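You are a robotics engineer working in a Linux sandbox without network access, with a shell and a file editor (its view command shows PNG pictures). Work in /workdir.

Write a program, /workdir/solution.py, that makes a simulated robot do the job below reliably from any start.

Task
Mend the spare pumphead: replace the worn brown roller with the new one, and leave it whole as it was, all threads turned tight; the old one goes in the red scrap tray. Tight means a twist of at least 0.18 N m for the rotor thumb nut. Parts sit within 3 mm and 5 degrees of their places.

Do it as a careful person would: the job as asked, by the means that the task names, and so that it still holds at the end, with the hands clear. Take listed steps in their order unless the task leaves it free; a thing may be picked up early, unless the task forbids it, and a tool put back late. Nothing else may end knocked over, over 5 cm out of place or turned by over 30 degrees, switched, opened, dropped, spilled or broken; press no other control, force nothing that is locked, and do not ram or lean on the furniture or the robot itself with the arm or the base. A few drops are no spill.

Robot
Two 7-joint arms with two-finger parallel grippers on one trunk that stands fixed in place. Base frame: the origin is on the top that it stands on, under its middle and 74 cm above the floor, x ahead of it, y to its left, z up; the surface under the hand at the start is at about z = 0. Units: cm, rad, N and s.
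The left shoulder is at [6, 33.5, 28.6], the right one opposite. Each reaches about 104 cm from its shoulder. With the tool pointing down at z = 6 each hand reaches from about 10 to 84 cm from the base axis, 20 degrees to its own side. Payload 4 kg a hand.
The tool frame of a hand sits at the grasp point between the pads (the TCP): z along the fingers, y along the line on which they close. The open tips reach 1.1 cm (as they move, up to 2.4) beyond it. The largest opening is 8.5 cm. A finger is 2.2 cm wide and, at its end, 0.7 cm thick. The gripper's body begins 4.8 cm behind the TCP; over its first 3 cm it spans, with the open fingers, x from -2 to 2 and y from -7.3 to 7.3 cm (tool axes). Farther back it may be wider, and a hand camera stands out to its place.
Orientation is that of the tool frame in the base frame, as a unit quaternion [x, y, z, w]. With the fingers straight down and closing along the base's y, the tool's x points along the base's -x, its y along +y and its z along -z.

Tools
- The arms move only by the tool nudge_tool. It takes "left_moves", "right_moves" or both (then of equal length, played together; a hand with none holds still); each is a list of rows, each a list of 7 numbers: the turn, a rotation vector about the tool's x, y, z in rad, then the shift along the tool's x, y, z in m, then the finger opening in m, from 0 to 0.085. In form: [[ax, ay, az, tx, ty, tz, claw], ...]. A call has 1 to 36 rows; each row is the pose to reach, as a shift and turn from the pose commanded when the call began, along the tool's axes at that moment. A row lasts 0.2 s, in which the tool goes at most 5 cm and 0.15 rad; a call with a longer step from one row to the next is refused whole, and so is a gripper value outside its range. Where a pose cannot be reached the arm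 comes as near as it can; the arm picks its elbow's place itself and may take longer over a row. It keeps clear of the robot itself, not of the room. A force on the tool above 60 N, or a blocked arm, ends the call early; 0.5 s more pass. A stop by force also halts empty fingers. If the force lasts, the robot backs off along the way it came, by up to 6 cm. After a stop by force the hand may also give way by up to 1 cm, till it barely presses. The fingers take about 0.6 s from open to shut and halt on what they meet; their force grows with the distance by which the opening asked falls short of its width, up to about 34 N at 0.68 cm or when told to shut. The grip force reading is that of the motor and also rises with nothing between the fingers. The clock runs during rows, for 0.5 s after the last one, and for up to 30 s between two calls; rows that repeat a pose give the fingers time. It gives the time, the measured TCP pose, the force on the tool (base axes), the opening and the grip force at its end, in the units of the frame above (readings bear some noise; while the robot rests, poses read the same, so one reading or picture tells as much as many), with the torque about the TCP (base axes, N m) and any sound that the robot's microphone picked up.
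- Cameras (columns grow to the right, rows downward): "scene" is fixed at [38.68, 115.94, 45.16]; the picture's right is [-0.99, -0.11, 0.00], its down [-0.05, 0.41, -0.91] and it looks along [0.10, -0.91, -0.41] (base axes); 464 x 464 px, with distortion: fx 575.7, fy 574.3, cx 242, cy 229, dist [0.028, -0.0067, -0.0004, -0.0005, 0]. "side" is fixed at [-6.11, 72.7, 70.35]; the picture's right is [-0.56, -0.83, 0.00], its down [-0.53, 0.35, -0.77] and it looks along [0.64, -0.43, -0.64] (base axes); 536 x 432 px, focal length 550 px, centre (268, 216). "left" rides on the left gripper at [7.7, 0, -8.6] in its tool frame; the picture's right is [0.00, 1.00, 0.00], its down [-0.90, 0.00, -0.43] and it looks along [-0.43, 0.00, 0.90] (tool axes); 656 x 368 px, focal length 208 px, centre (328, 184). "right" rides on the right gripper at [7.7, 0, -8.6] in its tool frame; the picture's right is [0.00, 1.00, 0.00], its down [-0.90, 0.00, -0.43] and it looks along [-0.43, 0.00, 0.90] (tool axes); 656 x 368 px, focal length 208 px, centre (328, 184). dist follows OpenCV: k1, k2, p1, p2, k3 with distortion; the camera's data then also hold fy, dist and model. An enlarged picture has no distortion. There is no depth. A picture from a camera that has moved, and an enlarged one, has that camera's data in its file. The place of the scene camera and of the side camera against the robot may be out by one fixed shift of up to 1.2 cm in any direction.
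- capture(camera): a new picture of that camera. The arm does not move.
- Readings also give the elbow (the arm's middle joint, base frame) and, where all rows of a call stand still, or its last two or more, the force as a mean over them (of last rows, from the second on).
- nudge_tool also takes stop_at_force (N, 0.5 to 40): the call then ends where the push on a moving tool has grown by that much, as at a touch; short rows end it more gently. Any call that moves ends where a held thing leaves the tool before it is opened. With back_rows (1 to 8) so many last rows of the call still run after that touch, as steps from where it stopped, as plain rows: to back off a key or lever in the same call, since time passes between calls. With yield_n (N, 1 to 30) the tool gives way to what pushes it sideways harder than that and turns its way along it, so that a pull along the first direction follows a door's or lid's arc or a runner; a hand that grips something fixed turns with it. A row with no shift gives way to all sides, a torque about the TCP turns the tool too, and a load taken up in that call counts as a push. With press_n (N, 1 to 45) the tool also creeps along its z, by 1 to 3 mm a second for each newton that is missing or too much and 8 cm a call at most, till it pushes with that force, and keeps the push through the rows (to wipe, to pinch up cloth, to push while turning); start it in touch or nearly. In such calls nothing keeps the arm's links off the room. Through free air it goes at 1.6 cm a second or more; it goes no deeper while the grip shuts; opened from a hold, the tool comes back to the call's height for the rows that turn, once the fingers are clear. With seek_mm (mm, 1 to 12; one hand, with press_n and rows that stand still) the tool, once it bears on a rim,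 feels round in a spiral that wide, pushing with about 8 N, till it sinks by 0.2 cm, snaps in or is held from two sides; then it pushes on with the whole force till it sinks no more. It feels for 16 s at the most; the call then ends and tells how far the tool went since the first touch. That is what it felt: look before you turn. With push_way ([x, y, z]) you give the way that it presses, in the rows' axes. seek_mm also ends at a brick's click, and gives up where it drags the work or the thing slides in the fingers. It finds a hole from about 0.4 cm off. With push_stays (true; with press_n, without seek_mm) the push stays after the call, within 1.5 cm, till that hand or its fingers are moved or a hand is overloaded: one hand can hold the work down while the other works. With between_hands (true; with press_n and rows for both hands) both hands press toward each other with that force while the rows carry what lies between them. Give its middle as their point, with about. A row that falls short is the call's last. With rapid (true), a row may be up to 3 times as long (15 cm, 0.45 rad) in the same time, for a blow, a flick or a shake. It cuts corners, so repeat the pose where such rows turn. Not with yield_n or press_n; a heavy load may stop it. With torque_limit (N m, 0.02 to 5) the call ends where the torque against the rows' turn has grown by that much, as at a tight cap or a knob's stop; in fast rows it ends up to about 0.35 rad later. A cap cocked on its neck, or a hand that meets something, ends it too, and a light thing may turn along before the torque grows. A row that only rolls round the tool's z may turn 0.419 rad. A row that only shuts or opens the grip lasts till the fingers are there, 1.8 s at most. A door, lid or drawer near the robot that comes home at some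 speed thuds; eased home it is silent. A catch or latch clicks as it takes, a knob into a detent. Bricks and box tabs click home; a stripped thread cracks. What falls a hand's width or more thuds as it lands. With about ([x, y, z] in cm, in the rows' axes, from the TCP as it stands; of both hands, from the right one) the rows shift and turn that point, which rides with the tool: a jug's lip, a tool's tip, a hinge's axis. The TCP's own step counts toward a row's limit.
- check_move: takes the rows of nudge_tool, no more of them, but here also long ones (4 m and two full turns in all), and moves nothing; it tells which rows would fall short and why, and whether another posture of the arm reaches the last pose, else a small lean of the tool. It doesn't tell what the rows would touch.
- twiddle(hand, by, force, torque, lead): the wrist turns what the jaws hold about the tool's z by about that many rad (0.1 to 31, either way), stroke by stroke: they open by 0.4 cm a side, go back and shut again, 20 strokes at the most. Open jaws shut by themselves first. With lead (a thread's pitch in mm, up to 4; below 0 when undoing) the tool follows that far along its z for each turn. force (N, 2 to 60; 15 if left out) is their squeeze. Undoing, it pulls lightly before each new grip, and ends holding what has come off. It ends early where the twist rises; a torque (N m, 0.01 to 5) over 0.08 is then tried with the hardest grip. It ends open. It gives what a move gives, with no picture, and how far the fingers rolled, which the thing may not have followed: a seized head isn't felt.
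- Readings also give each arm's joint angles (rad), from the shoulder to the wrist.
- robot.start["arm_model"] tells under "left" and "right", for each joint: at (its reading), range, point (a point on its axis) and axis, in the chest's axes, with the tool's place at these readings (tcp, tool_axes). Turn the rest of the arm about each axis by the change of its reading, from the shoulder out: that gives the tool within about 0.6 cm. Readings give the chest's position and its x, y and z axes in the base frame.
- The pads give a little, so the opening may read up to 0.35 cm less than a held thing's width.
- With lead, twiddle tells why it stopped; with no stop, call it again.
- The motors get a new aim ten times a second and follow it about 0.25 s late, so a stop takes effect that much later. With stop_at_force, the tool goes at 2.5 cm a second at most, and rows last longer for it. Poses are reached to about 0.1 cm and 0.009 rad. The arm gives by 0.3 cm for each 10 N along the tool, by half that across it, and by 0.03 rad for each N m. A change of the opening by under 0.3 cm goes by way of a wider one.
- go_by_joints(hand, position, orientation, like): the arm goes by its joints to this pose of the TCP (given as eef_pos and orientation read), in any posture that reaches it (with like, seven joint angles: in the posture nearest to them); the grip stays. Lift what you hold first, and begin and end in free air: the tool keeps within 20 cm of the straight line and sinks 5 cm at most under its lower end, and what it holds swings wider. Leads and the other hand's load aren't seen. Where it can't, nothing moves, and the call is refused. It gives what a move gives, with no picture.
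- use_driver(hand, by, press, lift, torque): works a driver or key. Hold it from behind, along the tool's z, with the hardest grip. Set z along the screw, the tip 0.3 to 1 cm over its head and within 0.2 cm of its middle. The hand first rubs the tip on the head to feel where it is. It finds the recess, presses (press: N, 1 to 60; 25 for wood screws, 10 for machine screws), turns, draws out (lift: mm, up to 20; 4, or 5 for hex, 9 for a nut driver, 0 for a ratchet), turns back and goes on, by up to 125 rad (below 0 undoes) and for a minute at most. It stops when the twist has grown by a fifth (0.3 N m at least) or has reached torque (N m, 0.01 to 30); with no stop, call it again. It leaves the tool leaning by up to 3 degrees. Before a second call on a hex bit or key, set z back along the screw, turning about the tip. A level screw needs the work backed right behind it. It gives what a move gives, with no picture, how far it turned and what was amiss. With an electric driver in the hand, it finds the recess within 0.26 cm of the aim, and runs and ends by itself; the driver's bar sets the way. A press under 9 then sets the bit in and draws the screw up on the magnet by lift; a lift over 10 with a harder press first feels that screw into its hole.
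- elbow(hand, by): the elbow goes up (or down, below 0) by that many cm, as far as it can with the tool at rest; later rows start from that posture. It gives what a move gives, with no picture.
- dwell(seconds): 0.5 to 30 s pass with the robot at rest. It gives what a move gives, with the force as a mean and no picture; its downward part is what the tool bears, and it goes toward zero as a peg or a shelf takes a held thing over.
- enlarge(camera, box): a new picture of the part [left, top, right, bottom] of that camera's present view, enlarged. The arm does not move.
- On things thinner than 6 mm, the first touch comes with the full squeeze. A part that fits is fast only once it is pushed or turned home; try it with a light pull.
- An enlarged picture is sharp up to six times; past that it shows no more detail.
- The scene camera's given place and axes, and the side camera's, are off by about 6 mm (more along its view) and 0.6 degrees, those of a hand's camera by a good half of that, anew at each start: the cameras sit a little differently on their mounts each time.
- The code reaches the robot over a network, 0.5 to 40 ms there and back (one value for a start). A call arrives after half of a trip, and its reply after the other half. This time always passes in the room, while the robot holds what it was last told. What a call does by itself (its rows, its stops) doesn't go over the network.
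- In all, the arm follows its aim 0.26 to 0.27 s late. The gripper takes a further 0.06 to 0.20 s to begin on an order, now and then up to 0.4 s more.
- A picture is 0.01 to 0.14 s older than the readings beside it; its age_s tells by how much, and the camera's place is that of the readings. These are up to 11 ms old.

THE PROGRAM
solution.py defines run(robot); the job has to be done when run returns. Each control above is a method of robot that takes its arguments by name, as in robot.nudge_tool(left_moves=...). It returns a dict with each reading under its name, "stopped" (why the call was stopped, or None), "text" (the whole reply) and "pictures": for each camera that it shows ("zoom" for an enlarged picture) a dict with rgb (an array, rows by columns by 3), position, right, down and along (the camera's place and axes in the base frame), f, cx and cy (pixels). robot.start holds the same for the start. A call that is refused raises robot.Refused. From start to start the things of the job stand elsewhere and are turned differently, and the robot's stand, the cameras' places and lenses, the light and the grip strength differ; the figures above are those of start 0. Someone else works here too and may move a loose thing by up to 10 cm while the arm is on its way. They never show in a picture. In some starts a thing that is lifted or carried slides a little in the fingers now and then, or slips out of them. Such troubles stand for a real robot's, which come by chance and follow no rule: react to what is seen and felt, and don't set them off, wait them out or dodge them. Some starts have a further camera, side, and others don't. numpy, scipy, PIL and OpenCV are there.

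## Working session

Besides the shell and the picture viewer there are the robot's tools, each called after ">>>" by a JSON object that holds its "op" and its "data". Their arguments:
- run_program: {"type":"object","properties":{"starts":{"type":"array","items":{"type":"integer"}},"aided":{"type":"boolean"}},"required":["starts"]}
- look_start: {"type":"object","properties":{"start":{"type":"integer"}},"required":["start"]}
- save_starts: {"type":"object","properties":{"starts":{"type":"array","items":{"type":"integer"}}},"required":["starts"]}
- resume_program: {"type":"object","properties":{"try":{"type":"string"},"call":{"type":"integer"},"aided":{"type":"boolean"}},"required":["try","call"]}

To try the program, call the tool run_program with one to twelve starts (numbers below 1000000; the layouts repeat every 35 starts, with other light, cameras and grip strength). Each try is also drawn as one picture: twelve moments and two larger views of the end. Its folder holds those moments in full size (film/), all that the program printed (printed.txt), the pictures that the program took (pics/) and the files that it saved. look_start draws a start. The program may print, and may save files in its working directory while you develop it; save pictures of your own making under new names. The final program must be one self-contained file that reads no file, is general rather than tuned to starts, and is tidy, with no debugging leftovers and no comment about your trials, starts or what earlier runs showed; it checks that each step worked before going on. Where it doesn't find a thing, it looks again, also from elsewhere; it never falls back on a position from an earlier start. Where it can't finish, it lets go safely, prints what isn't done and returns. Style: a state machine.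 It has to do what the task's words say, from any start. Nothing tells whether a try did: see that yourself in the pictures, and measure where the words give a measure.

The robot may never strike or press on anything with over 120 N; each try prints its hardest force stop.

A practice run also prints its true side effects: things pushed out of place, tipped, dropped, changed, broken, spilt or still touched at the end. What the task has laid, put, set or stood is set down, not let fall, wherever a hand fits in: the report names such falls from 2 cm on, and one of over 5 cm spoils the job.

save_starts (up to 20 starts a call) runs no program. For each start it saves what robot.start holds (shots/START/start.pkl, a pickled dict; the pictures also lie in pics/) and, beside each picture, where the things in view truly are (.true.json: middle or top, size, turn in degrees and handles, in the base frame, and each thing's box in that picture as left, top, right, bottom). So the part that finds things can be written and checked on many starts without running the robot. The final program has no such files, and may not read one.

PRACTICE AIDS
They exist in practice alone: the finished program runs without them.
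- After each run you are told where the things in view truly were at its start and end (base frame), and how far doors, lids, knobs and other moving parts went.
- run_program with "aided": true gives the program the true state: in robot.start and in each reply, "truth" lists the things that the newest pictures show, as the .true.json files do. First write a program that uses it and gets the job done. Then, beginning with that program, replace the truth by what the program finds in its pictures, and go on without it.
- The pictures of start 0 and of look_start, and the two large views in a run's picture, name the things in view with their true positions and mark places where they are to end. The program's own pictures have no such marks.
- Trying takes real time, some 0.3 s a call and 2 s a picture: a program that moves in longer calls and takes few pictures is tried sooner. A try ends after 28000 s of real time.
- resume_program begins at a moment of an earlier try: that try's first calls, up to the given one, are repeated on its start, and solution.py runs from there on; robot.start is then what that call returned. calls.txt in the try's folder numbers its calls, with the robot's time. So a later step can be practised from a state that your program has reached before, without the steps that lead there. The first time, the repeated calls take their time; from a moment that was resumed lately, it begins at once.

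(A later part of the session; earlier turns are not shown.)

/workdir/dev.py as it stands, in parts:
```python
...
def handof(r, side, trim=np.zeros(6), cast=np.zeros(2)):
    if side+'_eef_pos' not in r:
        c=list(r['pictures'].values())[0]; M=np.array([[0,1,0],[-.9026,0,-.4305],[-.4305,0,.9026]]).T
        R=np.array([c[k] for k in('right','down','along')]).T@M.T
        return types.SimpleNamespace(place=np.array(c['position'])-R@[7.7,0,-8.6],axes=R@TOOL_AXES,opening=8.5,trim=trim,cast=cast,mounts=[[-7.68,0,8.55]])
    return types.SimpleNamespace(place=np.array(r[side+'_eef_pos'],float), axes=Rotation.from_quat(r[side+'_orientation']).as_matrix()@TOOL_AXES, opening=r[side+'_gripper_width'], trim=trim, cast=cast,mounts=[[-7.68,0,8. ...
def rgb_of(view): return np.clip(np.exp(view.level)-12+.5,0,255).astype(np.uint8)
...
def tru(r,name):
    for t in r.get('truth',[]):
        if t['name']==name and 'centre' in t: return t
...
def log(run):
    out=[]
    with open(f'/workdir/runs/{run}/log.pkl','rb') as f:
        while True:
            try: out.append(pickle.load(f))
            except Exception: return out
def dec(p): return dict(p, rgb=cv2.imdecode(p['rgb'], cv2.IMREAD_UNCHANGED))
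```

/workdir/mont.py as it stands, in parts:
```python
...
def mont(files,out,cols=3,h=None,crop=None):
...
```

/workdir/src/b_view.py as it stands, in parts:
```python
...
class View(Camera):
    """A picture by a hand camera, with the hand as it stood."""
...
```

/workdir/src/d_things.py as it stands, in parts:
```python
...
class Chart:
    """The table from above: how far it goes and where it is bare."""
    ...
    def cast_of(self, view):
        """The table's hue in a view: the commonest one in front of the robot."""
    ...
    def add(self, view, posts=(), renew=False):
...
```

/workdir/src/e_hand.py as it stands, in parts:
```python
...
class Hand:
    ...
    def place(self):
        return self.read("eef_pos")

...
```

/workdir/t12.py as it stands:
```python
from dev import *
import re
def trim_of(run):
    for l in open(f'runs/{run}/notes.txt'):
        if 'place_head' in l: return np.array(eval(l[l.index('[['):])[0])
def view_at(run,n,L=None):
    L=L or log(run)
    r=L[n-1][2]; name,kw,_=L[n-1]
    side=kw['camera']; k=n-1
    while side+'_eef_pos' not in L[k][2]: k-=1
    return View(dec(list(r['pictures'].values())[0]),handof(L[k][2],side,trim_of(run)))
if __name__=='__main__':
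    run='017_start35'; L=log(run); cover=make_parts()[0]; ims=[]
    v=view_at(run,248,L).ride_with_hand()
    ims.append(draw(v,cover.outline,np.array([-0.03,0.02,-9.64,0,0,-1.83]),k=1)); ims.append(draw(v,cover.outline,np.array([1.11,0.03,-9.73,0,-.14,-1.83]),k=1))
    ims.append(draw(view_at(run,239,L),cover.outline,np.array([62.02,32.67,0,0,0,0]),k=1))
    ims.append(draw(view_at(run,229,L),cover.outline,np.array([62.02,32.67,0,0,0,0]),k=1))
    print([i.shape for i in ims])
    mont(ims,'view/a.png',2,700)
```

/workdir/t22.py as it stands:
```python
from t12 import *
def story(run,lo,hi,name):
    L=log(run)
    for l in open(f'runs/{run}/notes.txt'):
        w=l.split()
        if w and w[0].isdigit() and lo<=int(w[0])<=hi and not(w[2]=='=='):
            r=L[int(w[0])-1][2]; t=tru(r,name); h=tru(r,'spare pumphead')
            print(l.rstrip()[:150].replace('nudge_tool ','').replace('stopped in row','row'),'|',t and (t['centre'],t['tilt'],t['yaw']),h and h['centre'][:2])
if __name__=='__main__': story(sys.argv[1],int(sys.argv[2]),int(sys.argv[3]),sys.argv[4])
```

>>> {"op": "run_program", "data": {"starts": [60,61,62,63,64,65,66,67,68,69,70,71], "aided": true}}

```text
start 60: the program ran to its end; ended at 807 s after 326 calls; force stops 0; side effects: none; picture: runs/019_start60/film.png
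truly, at the start (base frame, cm): spare pumphead middle [27.8, 4.2, 4.2], turned 96.0 degrees; new roller middle [35.8, 15.9, 1.2], turned -23.0 degrees; white roller middle [26.6, 5.9, 4.7], turned 96.0 degrees; white roller middle [26.9, 2.3, 4.7], turned 96.0 degrees; rotor disc middle [27.8, 4.2, 6.3], turned 96.0 degrees; brass collar middle [27.8, 4.2, 7.2], turned 96.0 degrees; rotor thumb nut middle [27.8, 4.2, 8.6], turned 96.0 degrees; clear rotor cover middle [27.8, 4.2, 7.6], turned 96.0 degrees; worn brown roller middle [29.9, 4.4, 4.7], turned 96.0 degrees; red scrap tray top [21.4, -18.1, 0.4], turned 6.0 degrees; green spares tray middle [22.7, 20.4, 0.6], turned 66.0 degrees; red scrap tray middle [21.4, -18.1, 1.4], turned 6.0 degrees
truly, at the end (base frame, cm): spare pumphead middle [27.8, 4.2, 4.2], turned 96.0 degrees; new roller middle [29.8, 4.4, 4.7], turned -32.0 degrees; white roller middle [26.5, 5.9, 4.7], turned 96.0 degrees; white roller middle [26.9, 2.3, 4.7], turned 96.0 degrees; rotor disc middle [27.8, 4.2, 6.3], turned 96.0 degrees; brass collar middle [27.7, 4.2, 7.2], turned 74.0 degrees; rotor thumb nut middle [27.8, 4.2, 8.6], turned 161.0 degrees; clear rotor cover middle [27.8, 4.2, 7.6], turned 97.0 degrees; worn brown roller middle [21.1, -17.8, 1.6], turned 47.0 degrees; red scrap tray top [21.4, -18.1, 0.4], turned 6.0 degrees
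set_aside: the left hand did not get to its place (DRILL: the held thing left the tool)
cover: set aside
thumb nut: set aside
set_aside: the left hand did not get to its place (DRILL: the held thing left the tool)
collar: set aside
lift: the disc is not in the fingers
disc: set aside
worn roller: put in the scrap tray
new roller: mounted
disc: mounted
collar: mounted
thumb nut: mounted
cover: mounted
The pumphead is mended.
real 1832 cpu 158

start 61: the program ran to its end; ended at 704 s after 272 calls; force stops 0; side effects: none; picture: runs/019_start61/film.png
truly, at the start (base frame, cm): spare pumphead middle [54.9, -28.4, 4.2], turned 80.0 degrees; new roller middle [36.1, -16.4, 1.6], turned -105.0 degrees; white roller middle [54.2, -26.4, 4.7], turned 80.0 degrees; white roller middle [53.6, -30.0, 4.7], turned 80.0 degrees; rotor disc middle [54.9, -28.4, 6.3], turned 80.0 degrees; brass collar middle [54.9, -28.4, 7.2], turned 80.0 degrees; rotor thumb nut middle [54.9, -28.4, 8.6], turned 80.0 degrees; clear rotor cover middle [54.9, -28.4, 7.6], turned 80.0 degrees; worn brown roller middle [57.0, -28.7, 4.7], turned 80.0 degrees; red scrap tray top [61.2, -51.0, 0.4], turned 103.0 degrees; red scrap tray middle [61.2, -51.0, 1.4], turned 103.0 degrees; green spares tray middle [32.1, -17.6, 0.6], turned 155.0 degrees
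truly, at the end (base frame, cm): spare pumphead middle [54.9, -28.4, 4.2], turned 80.0 degrees; new roller middle [57.0, -28.8, 4.7], turned -116.0 degrees; white roller middle [54.2, -26.4, 4.7], turned 80.0 degrees; white roller middle [53.6, -30.0, 4.7], turned 80.0 degrees; rotor disc middle [54.9, -28.4, 6.3], turned 80.0 degrees; brass collar middle [54.9, -28.4, 7.2], turned -115.0 degrees; rotor thumb nut middle [54.9, -28.4, 8.6], turned 87.0 degrees; clear rotor cover middle [54.9, -28.4, 7.6], turned 80.0 degrees; worn brown roller middle [60.9, -51.1, 1.6], turned 50.0 degrees; red scrap tray top [61.2, -51.0, 0.4], turned 103.0 degrees
cover: set aside
thumb nut: set aside
set_aside: the right hand did not get to its place (DRILL: the held thing left the tool)
collar: set aside
disc: set aside
worn roller: put in the scrap tray
new roller: mounted
disc: mounted
collar: mounted
thumb nut: mounted
cover: mounted
The pumphead is mended.
real 1506 cpu 43

start 62: the program ran to its end; ended at 609 s after 230 calls; force stops 0; side effects: none; picture: runs/019_start62/film.png
truly, at the start (base frame, cm): spare pumphead middle [41.6, -12.0, 4.2], turned 140.0 degrees; new roller middle [30.3, 7.6, 1.2], turned 137.0 degrees; white roller middle [39.6, -11.6, 4.7], turned 140.0 degrees; white roller middle [42.4, -13.9, 4.7], turned 140.0 degrees; rotor disc middle [41.6, -12.0, 6.3], turned 140.0 degrees; brass collar middle [41.6, -12.0, 7.2], turned 140.0 degrees; rotor thumb nut middle [41.6, -12.0, 8.6], turned 140.0 degrees; clear rotor cover middle [41.6, -12.0, 7.6], turned 140.0 degrees; worn brown roller middle [43.0, -10.4, 4.7], turned 140.0 degrees; red scrap tray top [50.0, -35.8, 0.4], turned 110.0 degrees; red scrap tray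 middle [50.0, -35.8, 1.4], turned 110.0 degrees
truly, at the end (base frame, cm): spare pumphead middle [41.6, -12.0, 4.2], turned 140.0 degrees; new roller middle [30.3, 7.6, 1.2], turned 137.0 degrees; white roller middle [39.6, -11.6, 4.7], turned 140.0 degrees; white roller middle [42.3, -14.0, 4.7], turned 140.0 degrees; rotor disc middle [18.6, 10.5, 0.3], turned -175.0 degrees; brass collar middle [37.5, -27.1, 0.6], turned 125.0 degrees; rotor thumb nut middle [53.0, -21.3, 0.9], turned 154.0 degrees; clear rotor cover middle [30.5, -1.0, 4.6], turned 155.0 degrees; worn brown roller middle [43.7, -12.0, 5.0], turned 168.0 degrees; red scrap tray top [50.0, -35.8, 0.4], turned 110.0 degrees
cover: set aside
thumb nut: set aside
collar: set aside
disc: set aside
scrap: the right hand did not get to its place (DRILL: the held thing left the tool)
reach_loose: the hand finds no way to the place of the worn roller
reach_loose: the hand finds no way to the place of the worn roller
hunt: the worn roller is nowhere to be seen
hunt: the worn roller is nowhere to be seen
Not done: the worn roller is not put in the scrap tray.
Not done: the new roller is not mounted.
Not done: the disc is not mounted.
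Not done: the collar is not mounted.
Not done: the thumb nut is not mounted.
Not done: the cover is not mounted.
real 1157 cpu 130

start 63: the program ran to its end; ended at 357 s after 208 calls; force stops 0; side effects: none; picture: runs/019_start63/film.png
truly, at the start (base frame, cm): spare pumphead middle [38.9, -27.0, 4.2], turned 119.0 degrees; new roller middle [54.0, -31.6, 1.2], turned -91.0 degrees; white roller middle [37.1, -26.0, 4.7], turned 119.0 degrees; white roller middle [38.9, -29.1, 4.7], turned 119.0 degrees; rotor disc middle [38.9, -27.0, 6.3], turned 119.0 degrees; brass collar middle [38.9, -27.0, 7.2], turned 119.0 degrees; rotor thumb nut middle [38.9, -27.0, 8.6], turned 119.0 degrees; clear rotor cover middle [38.9, -27.0, 7.6], turned 119.0 degrees; worn brown roller middle [40.8, -26.0, 4.7], turned 119.0 degrees; red scrap tray top [59.0, -43.0, 0.4], turned 136.0 degrees; green spares tray middle [32.2, -8.8, 0.6], turned 143.0 degrees; red scrap tray middle [59.0, -43.0, 1.4], turned 136.0 degrees
truly, at the end (base frame, cm): spare pumphead middle [38.9, -27.0, 4.2], turned 119.0 degrees; new roller middle [54.0, -31.6, 1.2], turned -91.0 degrees; white roller middle [37.1, -25.9, 4.7], turned 119.0 degrees; white roller middle [38.9, -29.1, 4.7], turned 119.0 degrees; rotor disc middle [38.9, -27.0, 6.3], turned 119.0 degrees; brass collar middle [38.9, -27.0, 7.2], turned 119.0 degrees; rotor thumb nut middle [38.9, -27.0, 8.6], turned 119.0 degrees; clear rotor cover middle [39.0, -56.7, 4.6], turned -145.0 degrees; worn brown roller middle [40.8, -26.0, 4.7], turned 119.0 degrees; red scrap tray top [59.0, -43.0, 0.4], turned 136.0 degrees
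set_aside: the right hand did not get to its place (DRILL: the held thing left the tool)
hunt: the cover is nowhere to be seen
hunt: the cover is nowhere to be seen
hunt: the cover is nowhere to be seen
Not done: the cover is not set aside.
Not done: the thumb nut is not set aside.
Not done: the collar is not set aside.
Not done: the disc is not set aside.
Not done: the worn roller is not put in the scrap tray.
Not done: the new roller is not mounted.
Not done: the disc is not mounted.
Not done: the collar is not mounted.
Not done: the thumb nut is not mounted.
Not done: the cover is not mounted.
real 676 cpu 243

start 64: the program ran to its end; ended at 194 s after 249 calls; force stops 0; side effects: mh cover on the floor; picture: runs/019_start64/film.png
truly, at the start (base frame, cm): spare pumphead middle [20.5, -4.3, 4.2], turned 20.0 degrees; new roller middle [41.9, 4.4, 1.2], turned -3.0 degrees; white roller middle [21.9, -2.7, 4.7], turned 20.0 degrees; white roller middle [18.4, -4.0, 4.7], turned 20.0 degrees; rotor disc middle [20.5, -4.3, 6.3], turned 20.0 degrees; brass collar middle [20.5, -4.3, 7.2], turned 20.0 degrees; rotor thumb nut middle [20.5, -4.3, 8.6], turned 20.0 degrees; clear rotor cover middle [20.5, -4.3, 7.6], turned 20.0 degrees; worn brown roller middle [21.2, -6.3, 4.7], turned 20.0 degrees; red scrap tray top [28.1, -25.9, 0.4], turned 79.0 degrees; green spares tray middle [30.6, 11.7, 0.6], turned 76.0 degrees; red scrap tray middle [28.1, -25.9, 1.4], turned 79.0 degrees
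truly, at the end (base frame, cm): spare pumphead middle [20.5, -4.3, 4.2], turned 20.0 degrees; new roller middle [41.9, 4.4, 1.2], turned -3.0 degrees; white roller middle [21.9, -2.7, 4.7], turned 20.0 degrees; white roller middle [18.4, -4.0, 4.7], turned 20.0 degrees; rotor disc middle [20.5, -4.3, 6.3], turned 20.0 degrees; brass collar middle [20.5, -4.3, 7.2], turned 20.0 degrees; rotor thumb nut middle [20.5, -4.3, 8.6], turned 20.0 degrees; clear rotor cover middle [104.8, 27.4, -69.4], turned 28.0 degrees; worn brown roller middle [21.3, -6.3, 4.7], turned 20.0 degrees; red scrap tray top [28.1, -25.9, 0.4], turned 79.0 degrees
set_aside: the cover did not touch down where the surface should be
set_aside: the hand finds no way to the place of the cover
set_aside: the hand finds no way to the place of the cover
set_aside: the hand finds no way to the place of the cover
set_aside: the hand finds no way to the place of the cover
set_aside: the hand finds no way to the place of the cover
set_aside: the hand finds no way to the place of the cover
set_aside: the hand finds no way to the place of the cover
lift: the cover is not in the fingers
hunt: the cover is nowhere to be seen
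Not done: the cover is not set aside.
Not done: the thumb nut is not set aside.
Not done: the collar is not set aside.
Not done: the disc is not set aside.
Not done: the worn roller is not put in the scrap tray.
Not done: the new roller is not mounted.
Not done: the disc is not mounted.
Not done: the collar is not mounted.
Not done: the thumb nut is not mounted.
Not done: the cover is not mounted.
real 384 cpu 76

start 65: the program ran to its end; ended at 956 s after 460 calls; force stops 0; side effects: none; picture: runs/019_start65/film.png
truly, at the start (base frame, cm): spare pumphead middle [38.2, -9.5, 4.2], turned 78.0 degrees; new roller middle [11.8, -3.4, 1.2], turned 48.0 degrees; white roller middle [37.6, -7.5, 4.7], turned 78.0 degrees; white roller middle [36.8, -11.1, 4.7], turned 78.0 degrees; rotor disc middle [38.2, -9.5, 6.3], turned 78.0 degrees; brass collar middle [38.2, -9.5, 7.2], turned 78.0 degrees; rotor thumb nut middle [38.2, -9.5, 8.6], turned 78.0 degrees; clear rotor cover middle [38.2, -9.5, 7.6], turned 78.0 degrees; worn brown roller middle [40.2, -10.0, 4.7], turned 78.0 degrees; red scrap tray top [46.4, -32.1, 0.4], turned 133.0 degrees; red scrap tray middle [46.4, -32.1, 1.4], turned 133.0 degrees
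truly, at the end (base frame, cm): spare pumphead middle [38.2, -9.5, 4.2], turned 78.0 degrees; new roller middle [40.2, -10.0, 4.7], turned 19.0 degrees; white roller middle [37.6, -7.6, 4.7], turned 78.0 degrees; white roller middle [36.8, -11.1, 4.7], turned 78.0 degrees; rotor disc middle [38.2, -9.6, 6.3], turned 138.0 degrees; brass collar middle [38.2, -9.5, 7.2], turned 78.0 degrees; rotor thumb nut middle [38.2, -9.5, 8.6], turned -111.0 degrees; clear rotor cover middle [38.2, -9.5, 7.6], turned 78.0 degrees; worn brown roller middle [46.3, -32.1, 1.6], turned 46.0 degrees; red scrap tray top [46.4, -32.1, 0.4], turned 133.0 degrees
cover: set aside
set_aside: the right hand did not get to its place (DRILL: the held thing left the tool)
thumb nut: set aside
collar: set aside
disc: set aside
worn roller: put in the scrap tray
new roller: mounted
bring: the right hand did not get to its place (DRILL: the held thing left the tool)
bring: the right hand did not get to its place (stopped in row 7 (right hand): the held thing left the tool; the commanded pose is now the measured one)
set_aside: the disc is not in the fingers
disc: mounted
collar: mounted
thumb nut: mounted
cover: mounted
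The pumphead is mended.
real 2085 cpu 158

start 66: the program ran to its end; ended at 757 s after 308 calls; force stops 0; side effects: none; picture: runs/019_start66/film.png
truly, at the start (base frame, cm): spare pumphead middle [44.0, -20.8, 4.2], turned 144.0 degrees; new roller middle [32.1, -25.4, 1.2], turned -12.0 degrees; white roller middle [41.9, -20.6, 4.7], turned 144.0 degrees; white roller middle [44.8, -22.7, 4.7], turned 144.0 degrees; rotor disc middle [44.0, -20.8, 6.3], turned 144.0 degrees; brass collar middle [44.0, -20.8, 7.2], turned 144.0 degrees; rotor thumb nut middle [44.0, -20.8, 8.6], turned 144.0 degrees; clear rotor cover middle [44.0, -20.8, 7.6], turned 144.0 degrees; worn brown roller middle [45.2, -19.1, 4.7], turned 144.0 degrees; red scrap tray top [51.4, -37.6, 0.4], turned 164.0 degrees; red scrap tray middle [51.4, -37.6, 1.4], turned 164.0 degrees; green spares tray middle [25.2, -2.4, 0.6], turned 136.0 degrees
truly, at the end (base frame, cm): spare pumphead middle [44.0, -20.8, 4.2], turned 144.0 degrees; new roller middle [45.2, -19.1, 4.7], turned -2.0 degrees; white roller middle [41.9, -20.6, 4.7], turned 144.0 degrees; white roller middle [44.8, -22.7, 4.7], turned 144.0 degrees; rotor disc middle [43.9, -20.8, 6.3], turned 144.0 degrees; brass collar middle [44.0, -20.8, 7.2], turned 144.0 degrees; rotor thumb nut middle [44.0, -20.8, 8.6], turned 169.0 degrees; clear rotor cover middle [44.0, -20.8, 7.6], turned 144.0 degrees; worn brown roller middle [50.9, -37.6, 1.6], turned 114.0 degrees; red scrap tray top [51.4, -37.6, 0.4], turned 164.0 degrees
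cover: set aside
thumb nut: set aside
collar: set aside
disc: set aside
worn roller: put in the scrap tray
new roller: mounted
disc: mounted
collar: mounted
bring: the right hand did not get to its place (DRILL: the held thing left the tool)
thumb nut: mounted
cover: mounted
The pumphead is mended.
real 1620 cpu 75

start 67: the program ran to its end; ended at 691 s after 388 calls; force stops 0; side effects: none; picture: runs/019_start67/film.png
truly, at the start (base frame, cm): spare pumphead middle [39.0, -31.9, 4.2], turned 143.0 degrees; new roller middle [37.1, -15.8, 1.2], turned 171.0 degrees; white roller middle [36.9, -31.7, 4.7], turned 143.0 degrees; white roller middle [39.8, -33.9, 4.7], turned 143.0 degrees; rotor disc middle [39.0, -31.9, 6.3], turned 143.0 degrees; brass collar middle [39.0, -31.9, 7.2], turned 143.0 degrees; rotor thumb nut middle [39.0, -31.9, 8.6], turned 143.0 degrees; clear rotor cover middle [39.0, -31.9, 7.6], turned 143.0 degrees; worn brown roller middle [40.3, -30.2, 4.7], turned 143.0 degrees; red scrap tray top [56.6, -43.2, 0.4], turned 166.0 degrees; red scrap tray middle [56.6, -43.2, 1.4], turned 166.0 degrees; green spares tray middle [29.7, -9.7, 0.6], turned 135.0 degrees
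truly, at the end (base frame, cm): spare pumphead middle [39.0, -31.9, 4.2], turned 143.0 degrees; new roller middle [40.3, -30.3, 4.7], turned -114.0 degrees; white roller middle [36.9, -31.7, 4.7], turned 143.0 degrees; white roller middle [39.8, -33.8, 4.7], turned 143.0 degrees; rotor disc middle [39.0, -31.9, 6.3], turned 143.0 degrees; brass collar middle [39.0, -32.0, 7.2], turned 143.0 degrees; rotor thumb nut middle [59.5, -27.9, 0.9], turned -174.0 degrees; clear rotor cover middle [35.5, -52.0, 4.6], turned 113.0 degrees; worn brown roller middle [56.0, -42.9, 1.6], turned 143.0 degrees; red scrap tray top [56.6, -43.2, 0.4], turned 166.0 degrees
cover: set aside
thumb nut: set aside
collar: set aside
set_aside: the right hand did not get to its place (DRILL: the held thing left the tool)
disc: set aside
scrap: the right hand did not get to its place (DRILL: the held thing left the tool)
worn roller: put in the scrap tray
bring: the right hand did not get to its place (DRILL: the held thing left the tool)
new roller: mounted
disc: mounted
collar: mounted
bring: the hand finds no way to the place of the thumb nut
bring: the hand finds no way to the place of the thumb nut
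bring: the hand finds no way to the place of the thumb nut
bring: the hand finds no way to the place of the thumb nut
bring: the hand finds no way to the place of the thumb nut
bring: the hand finds no way to the place of the thumb nut
bring: the hand finds no way to the place of the thumb nut
bring: the hand finds no way to the place of the thumb nut
bring: the hand finds no way to the place of the thumb nut
bring: the hand finds no way to the place of the thumb nut
bring: the hand finds no way to the place of the thumb nut
bring: the hand finds no way to the place of the thumb nut
Not done: the thumb nut is not mounted.
Not done: the cover is not mounted.
real 1306 cpu 102

start 68: the program ran to its end; ended at 800 s after 346 calls; force stops 0; side effects: none; picture: runs/019_start68/film.png
truly, at the start (base frame, cm): spare pumphead middle [39.3, -10.3, 4.2], turned 97.0 degrees; new roller middle [17.8, -4.5, 1.2], turned 44.0 degrees; white roller middle [38.1, -8.7, 4.7], turned 97.0 degrees; white roller middle [38.5, -12.3, 4.7], turned 97.0 degrees; rotor disc middle [39.3, -10.3, 6.3], turned 97.0 degrees; brass collar middle [39.3, -10.3, 7.2], turned 97.0 degrees; rotor thumb nut middle [39.3, -10.3, 8.6], turned 97.0 degrees; clear rotor cover middle [39.3, -10.3, 7.6], turned 97.0 degrees; worn brown roller middle [41.4, -10.1, 4.7], turned 97.0 degrees; red scrap tray top [47.1, -28.6, 0.4], turned 154.0 degrees; red scrap tray middle [47.1, -28.6, 1.4], turned 154.0 degrees
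truly, at the end (base frame, cm): spare pumphead middle [39.3, -10.4, 4.2], turned 97.0 degrees; new roller middle [41.4, -10.2, 4.7], turned 6.0 degrees; white roller middle [38.1, -8.7, 4.7], turned 97.0 degrees; white roller middle [38.5, -12.3, 4.7], turned 97.0 degrees; rotor disc middle [39.3, -10.4, 6.3], turned 97.0 degrees; brass collar middle [39.3, -10.4, 7.2], turned 92.0 degrees; rotor thumb nut middle [39.3, -10.4, 8.6], turned -11.0 degrees; clear rotor cover middle [39.3, -10.4, 7.6], turned 97.0 degrees; worn brown roller middle [46.8, -28.8, 1.6], turned 66.0 degrees; red scrap tray top [47.1, -28.6, 0.4], turned 154.0 degrees
cover: set aside
thumb nut: set aside
collar: set aside
disc: set aside
worn roller: put in the scrap tray
new roller: mounted
disc: mounted
bring: the right hand did not get to its place (DRILL: the held thing left the tool)
collar: mounted
bring: the right hand did not get to its place (DRILL: the held thing left the tool)
thumb nut: mounted
bring: the right hand did not get to its place (DRILL: the held thing left the tool)
cover: mounted
The pumphead is mended.
real 1774 cpu 119

start 69: the program ran to its end; ended at 768 s after 313 calls; force stops 0; side effects: none; picture: runs/019_start69/film.png
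truly, at the start (base frame, cm): spare pumphead middle [35.1, -8.4, 4.2], turned 85.0 degrees; new roller middle [13.1, -4.1, 1.2], turned 166.0 degrees; white roller middle [34.2, -6.5, 4.7], turned 85.0 degrees; white roller middle [33.9, -10.1, 4.7], turned 85.0 degrees; rotor disc middle [35.1, -8.4, 6.3], turned 85.0 degrees; brass collar middle [35.1, -8.4, 7.2], turned 85.0 degrees; rotor thumb nut middle [35.1, -8.4, 8.6], turned 85.0 degrees; clear rotor cover middle [35.1, -8.4, 7.6], turned 85.0 degrees; worn brown roller middle [37.2, -8.6, 4.7], turned 85.0 degrees; red scrap tray top [49.7, -29.2, 0.4], turned 144.0 degrees; red scrap tray middle [49.7, -29.2, 1.4], turned 144.0 degrees
truly, at the end (base frame, cm): spare pumphead middle [35.1, -8.4, 4.2], turned 85.0 degrees; new roller middle [13.1, -4.1, 1.2], turned 166.0 degrees; white roller middle [34.3, -6.5, 4.7], turned 85.0 degrees; white roller middle [34.0, -10.1, 4.7], turned 85.0 degrees; rotor disc middle [33.1, -8.2, 6.3], turned 75.0 degrees; brass collar middle [46.1, -17.1, 0.6], turned 70.0 degrees; rotor thumb nut middle [49.1, -11.2, 0.9], turned -107.0 degrees; clear rotor cover middle [35.1, -23.5, 4.6], turned 70.0 degrees; worn brown roller middle [37.2, -8.6, 4.7], turned 85.0 degrees; red scrap tray top [49.7, -29.2, 0.4], turned 144.0 degrees
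cover: set aside
set_aside: the right hand did not get to its place (DRILL: the held thing left the tool)
thumb nut: set aside
collar: set aside
set_aside: the right hand did not get to its place (DRILL: the held thing left the tool)
hunt: the disc is nowhere to be seen
reach_loose: the disc is not in the fingers
reach_loose: the disc is not in the fingers
reach_loose: the disc is not in the fingers
Not done: the disc is not set aside.
Not done: the worn roller is not put in the scrap tray.
Not done: the new roller is not mounted.
Not done: the disc is not mounted.
Not done: the collar is not mounted.
Not done: the thumb nut is not mounted.
Not done: the cover is not mounted.
real 1590 cpu 313

start 70: the program ran to its end; ended at 614 s after 332 calls; force stops 0; side effects: none; picture: runs/019_start70/film.png
truly, at the start (base frame, cm): spare pumphead middle [43.0, 36.7, 4.2], turned -175.0 degrees; new roller middle [36.0, 21.8, 1.2], turned 67.0 degrees; white roller middle [41.3, 35.5, 4.7], turned -175.0 degrees; white roller middle [44.9, 35.8, 4.7], turned -175.0 degrees; rotor disc middle [43.0, 36.7, 6.3], turned -175.0 degrees; brass collar middle [43.0, 36.7, 7.2], turned -175.0 degrees; rotor thumb nut middle [43.0, 36.7, 8.6], turned -175.0 degrees; clear rotor cover middle [43.0, 36.7, 7.6], turned -175.0 degrees; worn brown roller middle [42.9, 38.8, 4.7], turned -175.0 degrees; red scrap tray top [61.9, 60.6, 0.4], turned -157.0 degrees; red scrap tray middle [61.9, 60.6, 1.4], turned -157.0 degrees; green spares tray middle [24.4, 30.9, 0.6], turned -137.0 degrees
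truly, at the end (base frame, cm): spare pumphead middle [43.0, 36.7, 4.2], turned -175.0 degrees; new roller middle [36.0, 21.8, 1.2], turned 67.0 degrees; white roller middle [41.3, 35.5, 4.7], turned -175.0 degrees; white roller middle [44.9, 35.8, 4.7], turned -175.0 degrees; rotor disc middle [39.9, 45.0, 1.1], turned -164.0 degrees; brass collar middle [45.1, 52.5, 0.6], turned -160.0 degrees; rotor thumb nut middle [46.5, 21.0, 0.9], turned -88.0 degrees; clear rotor cover middle [62.0, 32.0, 4.6], turned -175.0 degrees; worn brown roller middle [42.8, 38.8, 4.7], turned -175.0 degrees; red scrap tray top [61.9, 60.6, 0.4], turned -157.0 degrees
cover: set aside
set_aside: the left hand did not get to its place (DRILL: the held thing left the tool)
thumb nut: set aside
collar: set aside
set_aside: the left hand did not get to its place (DRILL: the held thing left the tool)
hunt: the left hand did not get to its place (it fell short)
hunt: the left hand did not get to its place (it fell short)
hunt: the left hand did not get to its place (it fell short)
hunt: the left hand did not get to its place (it fell short)
hunt: the left hand did not get to its place (it fell short)
hunt: the left hand did not get to its place (it fell short)
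hunt: the left hand did not get to its place (it fell short)
hunt: the left hand did not get to its place (it fell short)
hunt: the left hand did not get to its place (it fell short)
hunt: the left hand did not get to its place (it fell short)
hunt: the left hand did not get to its place (it fell short)
Not done: the disc is not set aside.
Not done: the worn roller is not put in the scrap tray.
Not done: the new roller is not mounted.
Not done: the disc is not mounted.
Not done: the collar is not mounted.
Not done: the thumb nut is not mounted.
Not done: the cover is not mounted.
real 1046 cpu 38

start 71: the program ran to its end; ended at 1206 s after 595 calls; force stops 0; side effects: none; picture: runs/019_start71/film.png
truly, at the start (base frame, cm): spare pumphead middle [30.5, 34.2, 4.2], turned -172.0 degrees; new roller middle [23.8, 45.4, 1.2], turned 15.0 degrees; white roller middle [28.9, 32.9, 4.7], turned -172.0 degrees; white roller middle [32.5, 33.4, 4.7], turned -172.0 degrees; rotor disc middle [30.5, 34.2, 6.3], turned -172.0 degrees; brass collar middle [30.5, 34.2, 7.2], turned -172.0 degrees; rotor thumb nut middle [30.5, 34.2, 8.6], turned -172.0 degrees; clear rotor cover middle [30.5, 34.2, 7.6], turned -172.0 degrees; worn brown roller middle [30.2, 36.3, 4.7], turned -172.0 degrees; red scrap tray top [44.5, 62.6, 0.4], turned -160.0 degrees; red scrap tray middle [44.5, 62.6, 1.4], turned -160.0 degrees; green spares tray middle [15.4, 17.9, 0.6], turned -116.0 degrees
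truly, at the end (base frame, cm): spare pumphead middle [30.5, 34.2, 4.2], turned -172.0 degrees; new roller middle [30.2, 36.3, 4.7], turned 38.0 degrees; white roller middle [28.9, 32.9, 4.7], turned -172.0 degrees; white roller middle [32.5, 33.4, 4.7], turned -172.0 degrees; rotor disc middle [30.6, 34.2, 6.3], turned -172.0 degrees; brass collar middle [30.5, 34.2, 7.2], turned -172.0 degrees; rotor thumb nut middle [30.5, 34.2, 8.6], turned 70.0 degrees; clear rotor cover middle [53.4, 38.2, 4.6], turned 135.0 degrees; worn brown roller middle [44.2, 62.5, 1.6], turned -134.0 degrees; red scrap tray top [44.5, 62.6, 0.4], turned -160.0 degrees
cover: set aside
thumb nut: set aside
collar: set aside
disc: set aside
scrap: the left hand did not get to its place (DRILL: the held thing left the tool)
worn roller: put in the scrap tray
new roller: mounted
disc: mounted
collar: mounted
bring: the left hand did not get to its place (DRILL: the held thing left the tool)
thumb nut: mounted
bring: the left hand did not get to its place (DRILL: the held thing left the tool)
hunt: the cover is nowhere to be seen
hunt: the cover is nowhere to be seen
hunt: the cover is nowhere to be seen
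Not done: the cover is not mounted.
real 2576 cpu 399
```

```bash
cd /workdir; cut -c1-200 runs/019_start64/notes.txt | head -60; python - <<'E'
from t12 import *
L=log('019_start64'); print([(i+1,L[i][1]['camera']) for i in range(0,70) if L[i][0]=='capture'])
E
```

```text
   1    0.0 == survey cover left
   6    5.3    head [20.64 -4.56  0.22  0.    0.    0.37]
   6    5.3    tray [ 28.87 -26.84]
   6    5.3 == calibrate cover left
  10   18.7    tray [30.11 11.35]
  13   25.6    tray [30.36 11.31]
  16   30.9    tray [28.64  9.15]
  21   37.9    place_head [20.44 -4.36  0.    0.    0.    0.37] [[-0.06, 0.057, -0.137, 0.001, 0.003, 0.001]]
  24   40.9    tray [ 27.91 -25.62]
  28   43.2    judge new roller [41.76  4.47  0.09  0.    0.    0.  ] 0.95
  28   43.2    judge new roller [42.96  5.37  0.78  0.81 -1.25  0.  ] 0.65
  28   43.2 == reach_mounted cover left
  30   45.8    head [-0.04  0.06  0.    0.    0.   -0.  ]
  32   45.8    choose left [20.44 -4.36 12.7   1.94  0.  ] polar [40.05 -0.  ] of 24
  36   52.2   nudge_tool {} [20.49, -4.4, 12.76] F [0.4, -0.1, 0.9] w 2.79 j7 -0.21  pop 
  36   52.2 == lift cover left
  37   54.0 == set_aside cover left
  38   54.0    choose left [39.53 -9.54  9.96  2.2   0.  ] polar [54.16 -0.04] of 24
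  40   58.7   nudge_tool {'stop_at_force': 4} [39.47, -9.68, 11.08] F [0.0, -0.6, 1.3] w 2.78 j7 -0.11   stopped in row 5 (left hand): touch
  40   58.7 !! Trouble('the cover did not touch down where the surface should be')
  40   58.7 == recover cover left
  41   59.7 == lift cover left
  42   60.8 == set_aside cover left
  61   60.8 !! Trouble('the hand finds no way to the place of the cover')
  61   60.8 == recover cover left
  62   62.4 == lift cover left
  63   63.5 == set_aside cover left
  82   63.5 !! Trouble('the hand finds no way to the place of the cover')
  82   63.5 == recover cover left
  83   65.0 == lift cover left
  84   66.2 == set_aside cover left
 103   66.2 !! Trouble('the hand finds no way to the place of the cover')
 103   66.2 == recover cover left
 104   67.7 == lift cover left
 105   68.9 == set_aside cover left
 124   68.9 !! Trouble('the hand finds no way to the place of the cover')
 124   68.9 == recover cover left
 125   70.4 == lift cover left
 126   71.5 == set_aside cover left
 145   71.5 !! Trouble('the hand finds no way to the place of the cover')
 145   71.5 == recover cover left
 146   73.0 == lift cover left
 147   74.2 == set_aside cover left
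 166   74.2 !! Trouble('the hand finds no way to the place of the cover')
 166   74.2 == recover cover left
 167   75.7 == lift cover left
 168   76.9 == set_aside cover left
 187   76.9 !! Trouble('the hand finds no way to the place of the cover')
 187   76.9 == recover cover left
 188   78.4 == lift cover left
 189   79.7   nudge_tool {'stop_at_force': 20} [39.53, -9.53, 18.95] F [-0.3, 0.7, -0.7] w 0.02 j7 -0.08   stopped in row 3 (left hand): the held thing left the tool
 189   79.7 !! Trouble('the cover is not in the fingers')
 189   79.7 == recover cover left
 190   80.6   nudge_tool {} [39.53, -9.52, 18.93] F [0.3, 0.4, -0.5] w 0.02 j7 -0.08  thud 
 190   80.6 == hunt cover left
 194   81.6    judge cover [ 30.84 -20.27   0.4    0.     0.     0.63] 0.07
 194   81.6    judge cover [ 30.32 -26.64   5.14  -1.48   0.42   0.63] 0.31
 198   85.9    judge cover [ 30.96 -19.11   0.     0.     0.     0.63] 0.05
 198   85.9    judge cover [ 30.15 -25.47   5.14  -1.55   0.36   0.63] 0.23
 203   92.9    judge cover [ 32.37 -21.05   0.4    0.     0.     0.63] 0.07
[(4, 'left'), (5, 'right'), (10, 'left'), (13, 'left'), (16, 'left'), (24, 'left'), (27, 'left'), (31, 'left')]
```

```bash
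cd /workdir; cat > t30.py <<'E'
from t12 import *
# t30.py run n : replay the chart up to call n and show it
run,N=sys.argv[1],int(sys.argv[2]); L=log(run); ch=Chart(); casts={}; ims=[]
for k,(name,kw,r) in enumerate(L[:N]):
    if name=='capture':
        side=kw['camera']; j=k
        while side+'_eef_pos' not in L[j][2]: j-=1
        v=View(dec(r['pictures'][side]),handof(L[j][2],side)); v.cast=casts.setdefault(side,None) if casts.get(side) is not None else ch.cast_of(v); casts[side]=v.cast
        ch.add(v,renew=v.place[2]<45 and k>6)
        im=rgb_of(v).copy(); cv2.putText(im,str(k+1),(4,26),0,0.9,(255,255,0),2)
        m=np.dstack([ch.bare*255,ch.top*160,ch.top*0]).astype(np.uint8)[::-1,::-1]
        ims+=[im,cv2.resize(m,(656,368),interpolation=cv2.INTER_NEAREST)]
mont(ims[:16],'view/a.png',4,260)
print(L[42][2].get('text'),L[43][2].get('text'))
E
python t30.py 019_start64 40
```

```text
left hand would fall short: row 4, 5, 6, 7 (row 4: the arm would meet the other arm; short by 4.2 cm and 0.087 rad; another posture of the arm reaches the last pose) left hand would fall short: row 4, 5, 6, 7 (row 4: the arm would meet the other arm; short by 3.6 cm and 0.052 rad; another posture of the arm reaches the last pose)
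```

View /workdir/view/a.png

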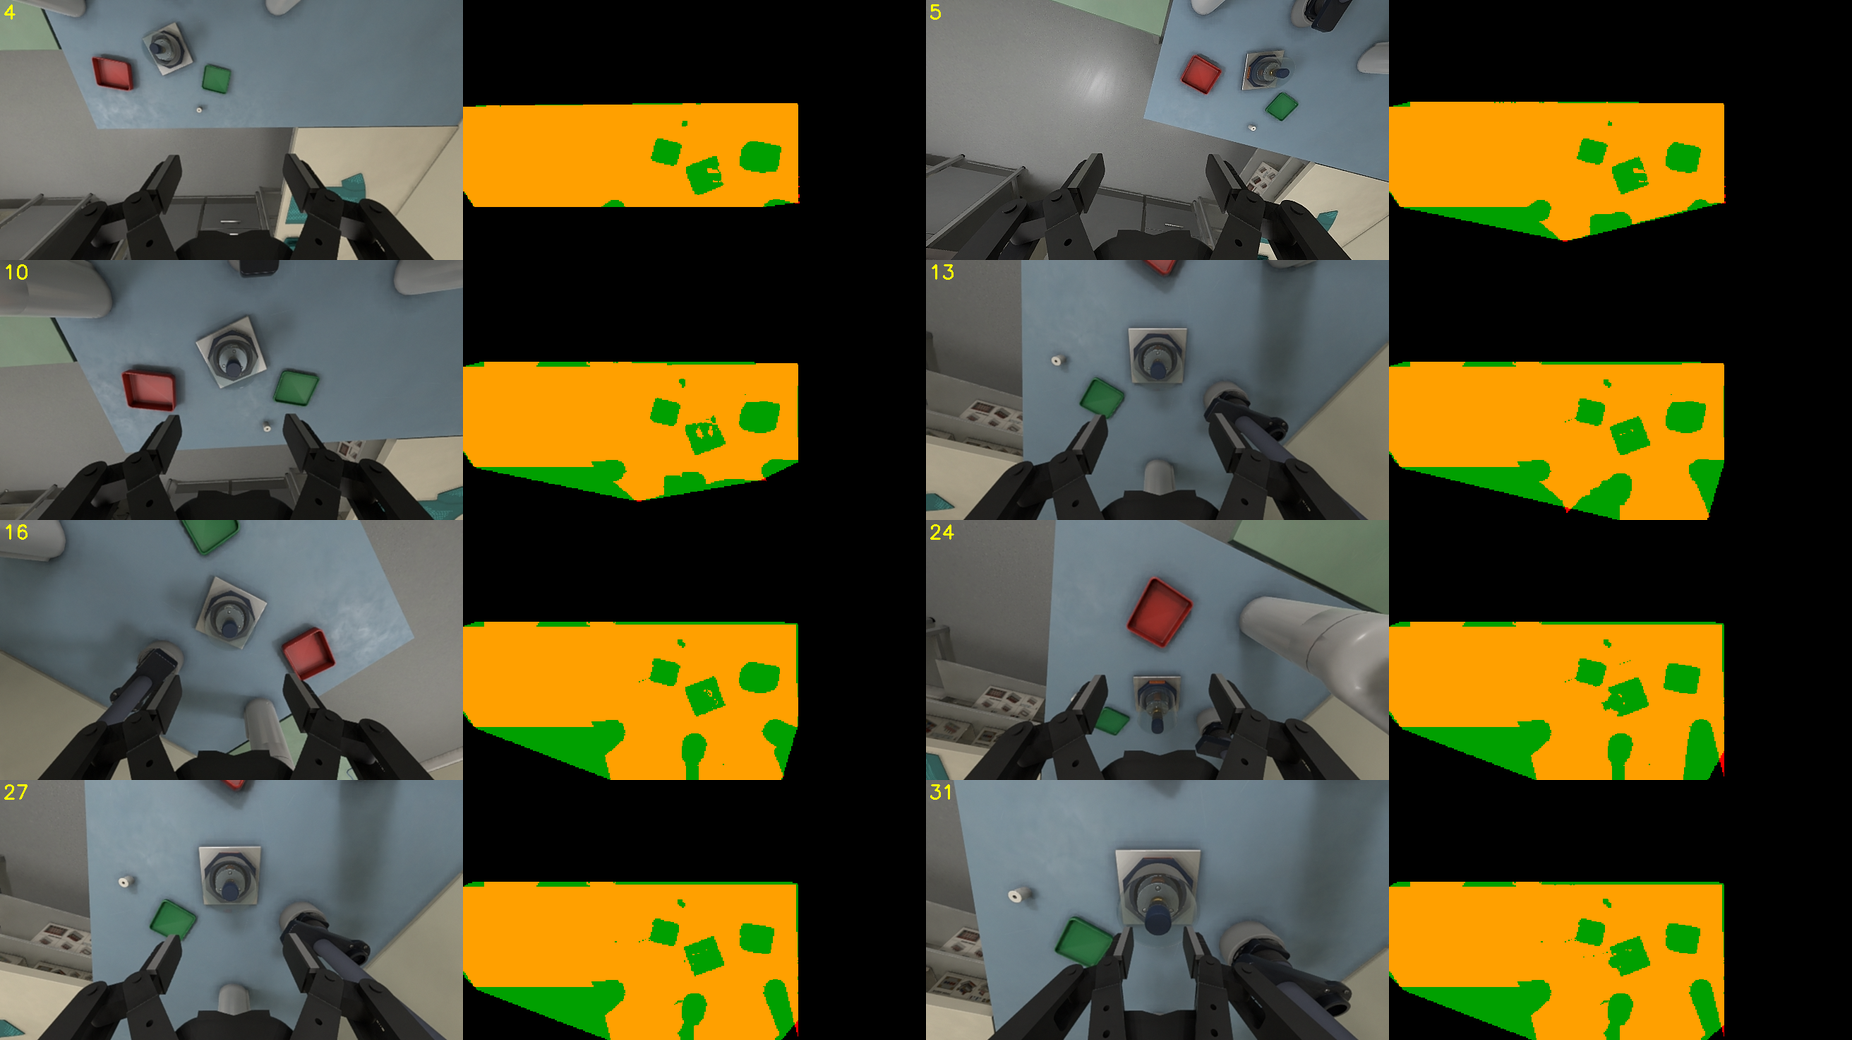

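```bash
cd /workdir; python - <<'E'
from t12 import *
L=log('019_start64')
for i in list(range(34,43))+[61,62,82,83,103,104,124,125,145,146,166,167,187,188,189]:
    name,kw,r=L[i]; t=tru(r,'clear rotor cover')
    if 'left_eef_pos' in r: print(i+1,name,r['left_eef_pos'],r['left_gripper_width'],r['left_gripper_force'],t and (t['centre'],t['tilt'],round(r['left_eef_pos'][2]-t['centre'][2],2)),r.get('heard'))
print([ (L[i][2]['text'][:140]) for i in range(42,60,3)])
E
python t22.py 019_start67 300 400 'rotor thumb nut' | cut -c1-220 | head -30;
```

```text
35 nudge_tool [20.53, -4.39, 12.65] 4.45 0.1 ([20.5, -4.3, 7.6], 0, 5.05) None
36 nudge_tool [20.49, -4.4, 12.76] 2.79 37.6 ([20.5, -4.4, 7.7], 0, 5.06) pop
37 nudge_tool [20.43, -4.42, 14.76] 2.79 38.2 ([20.4, -4.4, 9.7], 0, 5.06) None
39 nudge_tool [39.48, -9.63, 12.78] 2.79 38.2 ([39.5, -9.6, 7.7], 0, 5.08) None
40 nudge_tool [39.47, -9.68, 11.08] 2.78 38.0 ([39.5, -9.6, 4.6], 0, 6.48) None
41 nudge_tool [39.47, -9.68, 11.08] 2.78 37.9 ([39.5, -9.6, 4.6], 0, 6.48) None
42 nudge_tool [39.55, -9.62, 12.13] 2.78 37.2 ([39.5, -9.6, 5.6], 0, 6.53) None
62 nudge_tool [39.51, -9.54, 12.13] 2.78 38.1 ([39.5, -9.5, 5.6], 0, 6.53) None
63 nudge_tool [39.52, -9.52, 13.04] 2.78 38.2 ([39.5, -9.5, 6.5], 0, 6.54) None
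83 nudge_tool [39.52, -9.52, 13.02] 2.78 38.2 ([39.5, -9.5, 6.5], 0, 6.52) None
84 nudge_tool [39.61, -9.49, 14.07] 2.78 37.4 ([39.6, -9.5, 7.5], 0, 6.57) None
104 nudge_tool [39.6, -9.49, 14.03] 2.78 37.5 ([39.6, -9.5, 7.5], 0, 6.53) None
105 nudge_tool [39.55, -9.61, 15.03] 2.78 38.2 ([39.5, -9.6, 8.5], 0, 6.53) None
125 nudge_tool [39.55, -9.6, 15.02] 2.78 37.6 ([39.5, -9.6, 8.5], 0, 6.52) None
126 nudge_tool [39.57, -9.62, 16.01] 2.78 38.2 ([39.5, -9.6, 9.5], 0, 6.51) None
146 nudge_tool [39.56, -9.6, 16.0] 2.78 38.1 ([39.5, -9.6, 9.5], 0, 6.5) None
147 nudge_tool [39.53, -9.57, 17.07] 2.78 38.0 ([39.5, -9.6, 10.5], 0, 6.57) None
167 nudge_tool [39.52, -9.56, 17.04] 2.78 37.8 ([39.5, -9.5, 10.5], 0, 6.54) None
168 nudge_tool [39.54, -9.62, 18.12] 2.78 38.1 ([39.5, -9.6, 11.6], 0, 6.52) None
188 nudge_tool [39.55, -9.61, 18.1] 2.78 37.4 ([39.5, -9.6, 11.6], 0, 6.5) None
189 nudge_tool [39.53, -9.53, 18.95] 0.02 29.4 ([62.6, 3.0, -38.5], 138, 57.45) None
190 nudge_tool [39.53, -9.52, 18.93] 0.02 29.2 ([104.0, 25.5, -68.6], 10, 87.53) thud
['left hand would fall short: row 4, 5, 6, 7 (row 4: the arm would meet the other arm; short by 4.2 cm and 0.087 rad; another posture of the a', 'left hand would fall short: row 4, 5, 6, 7 (row 4: the arm would meet the other arm; short by 2.9 cm and 0.035 rad; another posture of the a', 'left hand would fall short: row 4, 5, 6, 7 (row 4: the arm would meet the other arm; short by 5.3 cm and 0.175 rad; another posture of the a', 'left hand would fall short: row 4, 5, 6, 7 (row 4: the arm would meet the other arm; short by 1.5 cm and 0.0 rad; another posture of the arm', 'left hand would fall short: row 4, 5, 6, 7, 8 (row 4: the arm would meet the other arm; short by 1.0 cm and 0.052 rad; another posture of th', 'left hand would fall short: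 row 4, 5, 6, 7 (row 4: the arm would meet the other arm; short by 1.9 cm and 0.035 rad; another posture of the a']
 300  623.3    head [-0.14 -0.04  0.    0.    0.   -0.  ] | ([52.6, -23.0, 0.9], 0, -158.0) [39.0, -31.9]
 301  623.3    judge collar [ 0.1  -0.07 -2.64  0.   -0.01  1.57] 1.00 | ([52.6, -23.0, 0.9], 0, -158.0) [39.0, -31.9]
 301  623.3    judge collar [ 0.08 -0.06 -2.61  0.   -0.01  1.57] 1.00 | ([52.6, -23.0, 0.9], 0, -158.0) [39.0, -31.9]
 301  623.3    judge collar [ 0.04 -0.06 -2.58  0.    0.03  1.57] 1.00 | ([52.6, -23.0, 0.9], 0, -158.0) [39.0, -31.9]
 301  623.3    hold [ 0.1  -0.07 -2.64  0.   -0.01  1.57] w 2.19 | ([52.6, -23.0, 0.9], 0, -158.0) [39.0, -31.9]
 305  629.5   {'stop_at_force': 3} [39.03, -31.82, 10.2] F [-0.1, 0.0, 0.1] w 2.19 j7 2.92   row 14 (right hand): touch | ([52.6, -23.0, 0.9], 0, -158.0) [39.0, -31.9]
 306  633.4   {'press_n': 8, 'seek_mm': 3} [39.01, -31.97, 9.2] F [-1.0, 1.6, 0.1] w 2.19 j7 2.92   row 4 (right hand): it sank  | ([52.6, -23.0, 0.9], 0, -158.0) [39.0, -31.9]
 309  636.9    judge collar [ 38.92 -31.83   6.65   0.     0.    -0.64] 0.91 | ([52.6, -23.0, 0.9], 0, -158.0) [39.0, -31.9]
 309  636.9    seated True | ([52.6, -23.0, 0.9], 0, -158.0) [39.0, -31.9]
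 310  636.9    choose right [ 52.51 -22.95   2.7    4.19   0.  ] polar [47.57  0.84] of 420 | ([52.6, -23.0, 0.9], 0, -158.0) [39.0, -31.9]
 312  640.0   elbow {'by': 15} [52.51, -22.99, 16.0] F [0.0, -0.3, -0.1] w 4.09 j7 3.06 | ([52.6, -23.0, 0.9], 0, -158.0) [39.0, -31.9]
 313  640.0    judge thumb nut [ 52.49 -22.89   0.     0.     0.    -2.09] 0.88 | ([52.6, -23.0, 0.9], 0, -158.0) [39.0, -31.9]
 316  642.9    judge thumb nut [ 52.47 -22.91   0.     0.     0.    -2.09] 0.86 | ([52.6, -23.0, 0.9], 0, -158.0) [39.0, -31.9]
 323  648.1 !! Trouble('the hand finds no way to the place of the thumb nut') | ([52.4, -22.9, 1.9], 1, -158.0) [39.0, -31.9]
 328  650.2 !! Trouble('the hand finds no way to the place of the thumb nut') | ([52.5, -23.0, 2.9], 1, -158.0) [39.0, -31.9]
 333  652.3 !! Trouble('the hand finds no way to the place of the thumb nut') | ([52.4, -22.9, 3.8], 1, -158.0) [39.0, -31.9]
 338  654.4 !! Trouble('the hand finds no way to the place of the thumb nut') | ([52.4, -22.9, 4.9], 1, -159.0) [39.0, -31.9]
 343  656.5 !! Trouble('the hand finds no way to the place of the thumb nut') | ([52.5, -23.0, 5.9], 1, -159.0) [39.0, -31.9]
 348  658.5 !! Trouble('the hand finds no way to the place of the thumb nut') | ([52.5, -22.9, 6.9], 1, -159.0) [39.0, -31.9]
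 353  660.6 !! Trouble('the hand finds no way to the place of the thumb nut') | ([52.4, -23.0, 7.9], 1, -159.0) [39.0, -31.9]
 358  662.7 !! Trouble('the hand finds no way to the place of the thumb nut') | ([52.4, -23.0, 8.9], 1, -159.0) [39.0, -31.9]
 363  664.8 !! Trouble('the hand finds no way to the place of the thumb nut') | ([52.5, -22.9, 9.9], 1, -159.0) [39.0, -31.9]
 368  666.9 !! Trouble('the hand finds no way to the place of the thumb nut') | ([52.4, -23.0, 10.8], 1, -159.0) [39.0, -31.9]
 373  669.0 !! Trouble('the hand finds no way to the place of the thumb nut') | ([52.4, -23.0, 11.8], 1, -159.0) [39.0, -31.9]
 378  671.0 !! Trouble('the hand finds no way to the place of the thumb nut') | ([52.4, -22.9, 12.9], 1, -159.0) [39.0, -31.9]
 381  673.0    choose right [ 59.53 -27.97   2.92   3.93   0.  ] polar [53.75  0.7 ] of 24 | ([52.5, -23.0, 15.9], 1, -159.0) [39.0, -31.9]
 382  673.9   elbow {'by': 15} [52.49, -22.96, 17.75] F [0.3, -0.4, 0.3] w 2.57 j7 3.06 | ([52.5, -23.0, 15.9], 1, -159.0) [39.0, -31.9]
 384  677.4   elbow {'by': 15} [59.43, -27.95, 5.85] F [-0.1, 0.7, -0.8] w 2.57 j7 3.04 | ([59.4, -28.0, 4.0], 1, -174.0) [39.0, -31.9]
 385  679.6   {'stop_at_force': 4} [59.5, -27.92, 2.72] F [-0.9, 0.1, 0.7] w 2.57 j7 3.03   row 9 (right hand): touch | ([59.5, -27.9, 0.9], 0, -174.0) [39.0, -31.9]
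 388  687.9   elbow {'by': 15} [44.24, -42.81, 37.02] F [0.3, -0.1, 0.2] w 4.23 j7 1.68 | ([59.5, -27.9, 0.9], 0, -174.0) [39.0, -31.9]
```

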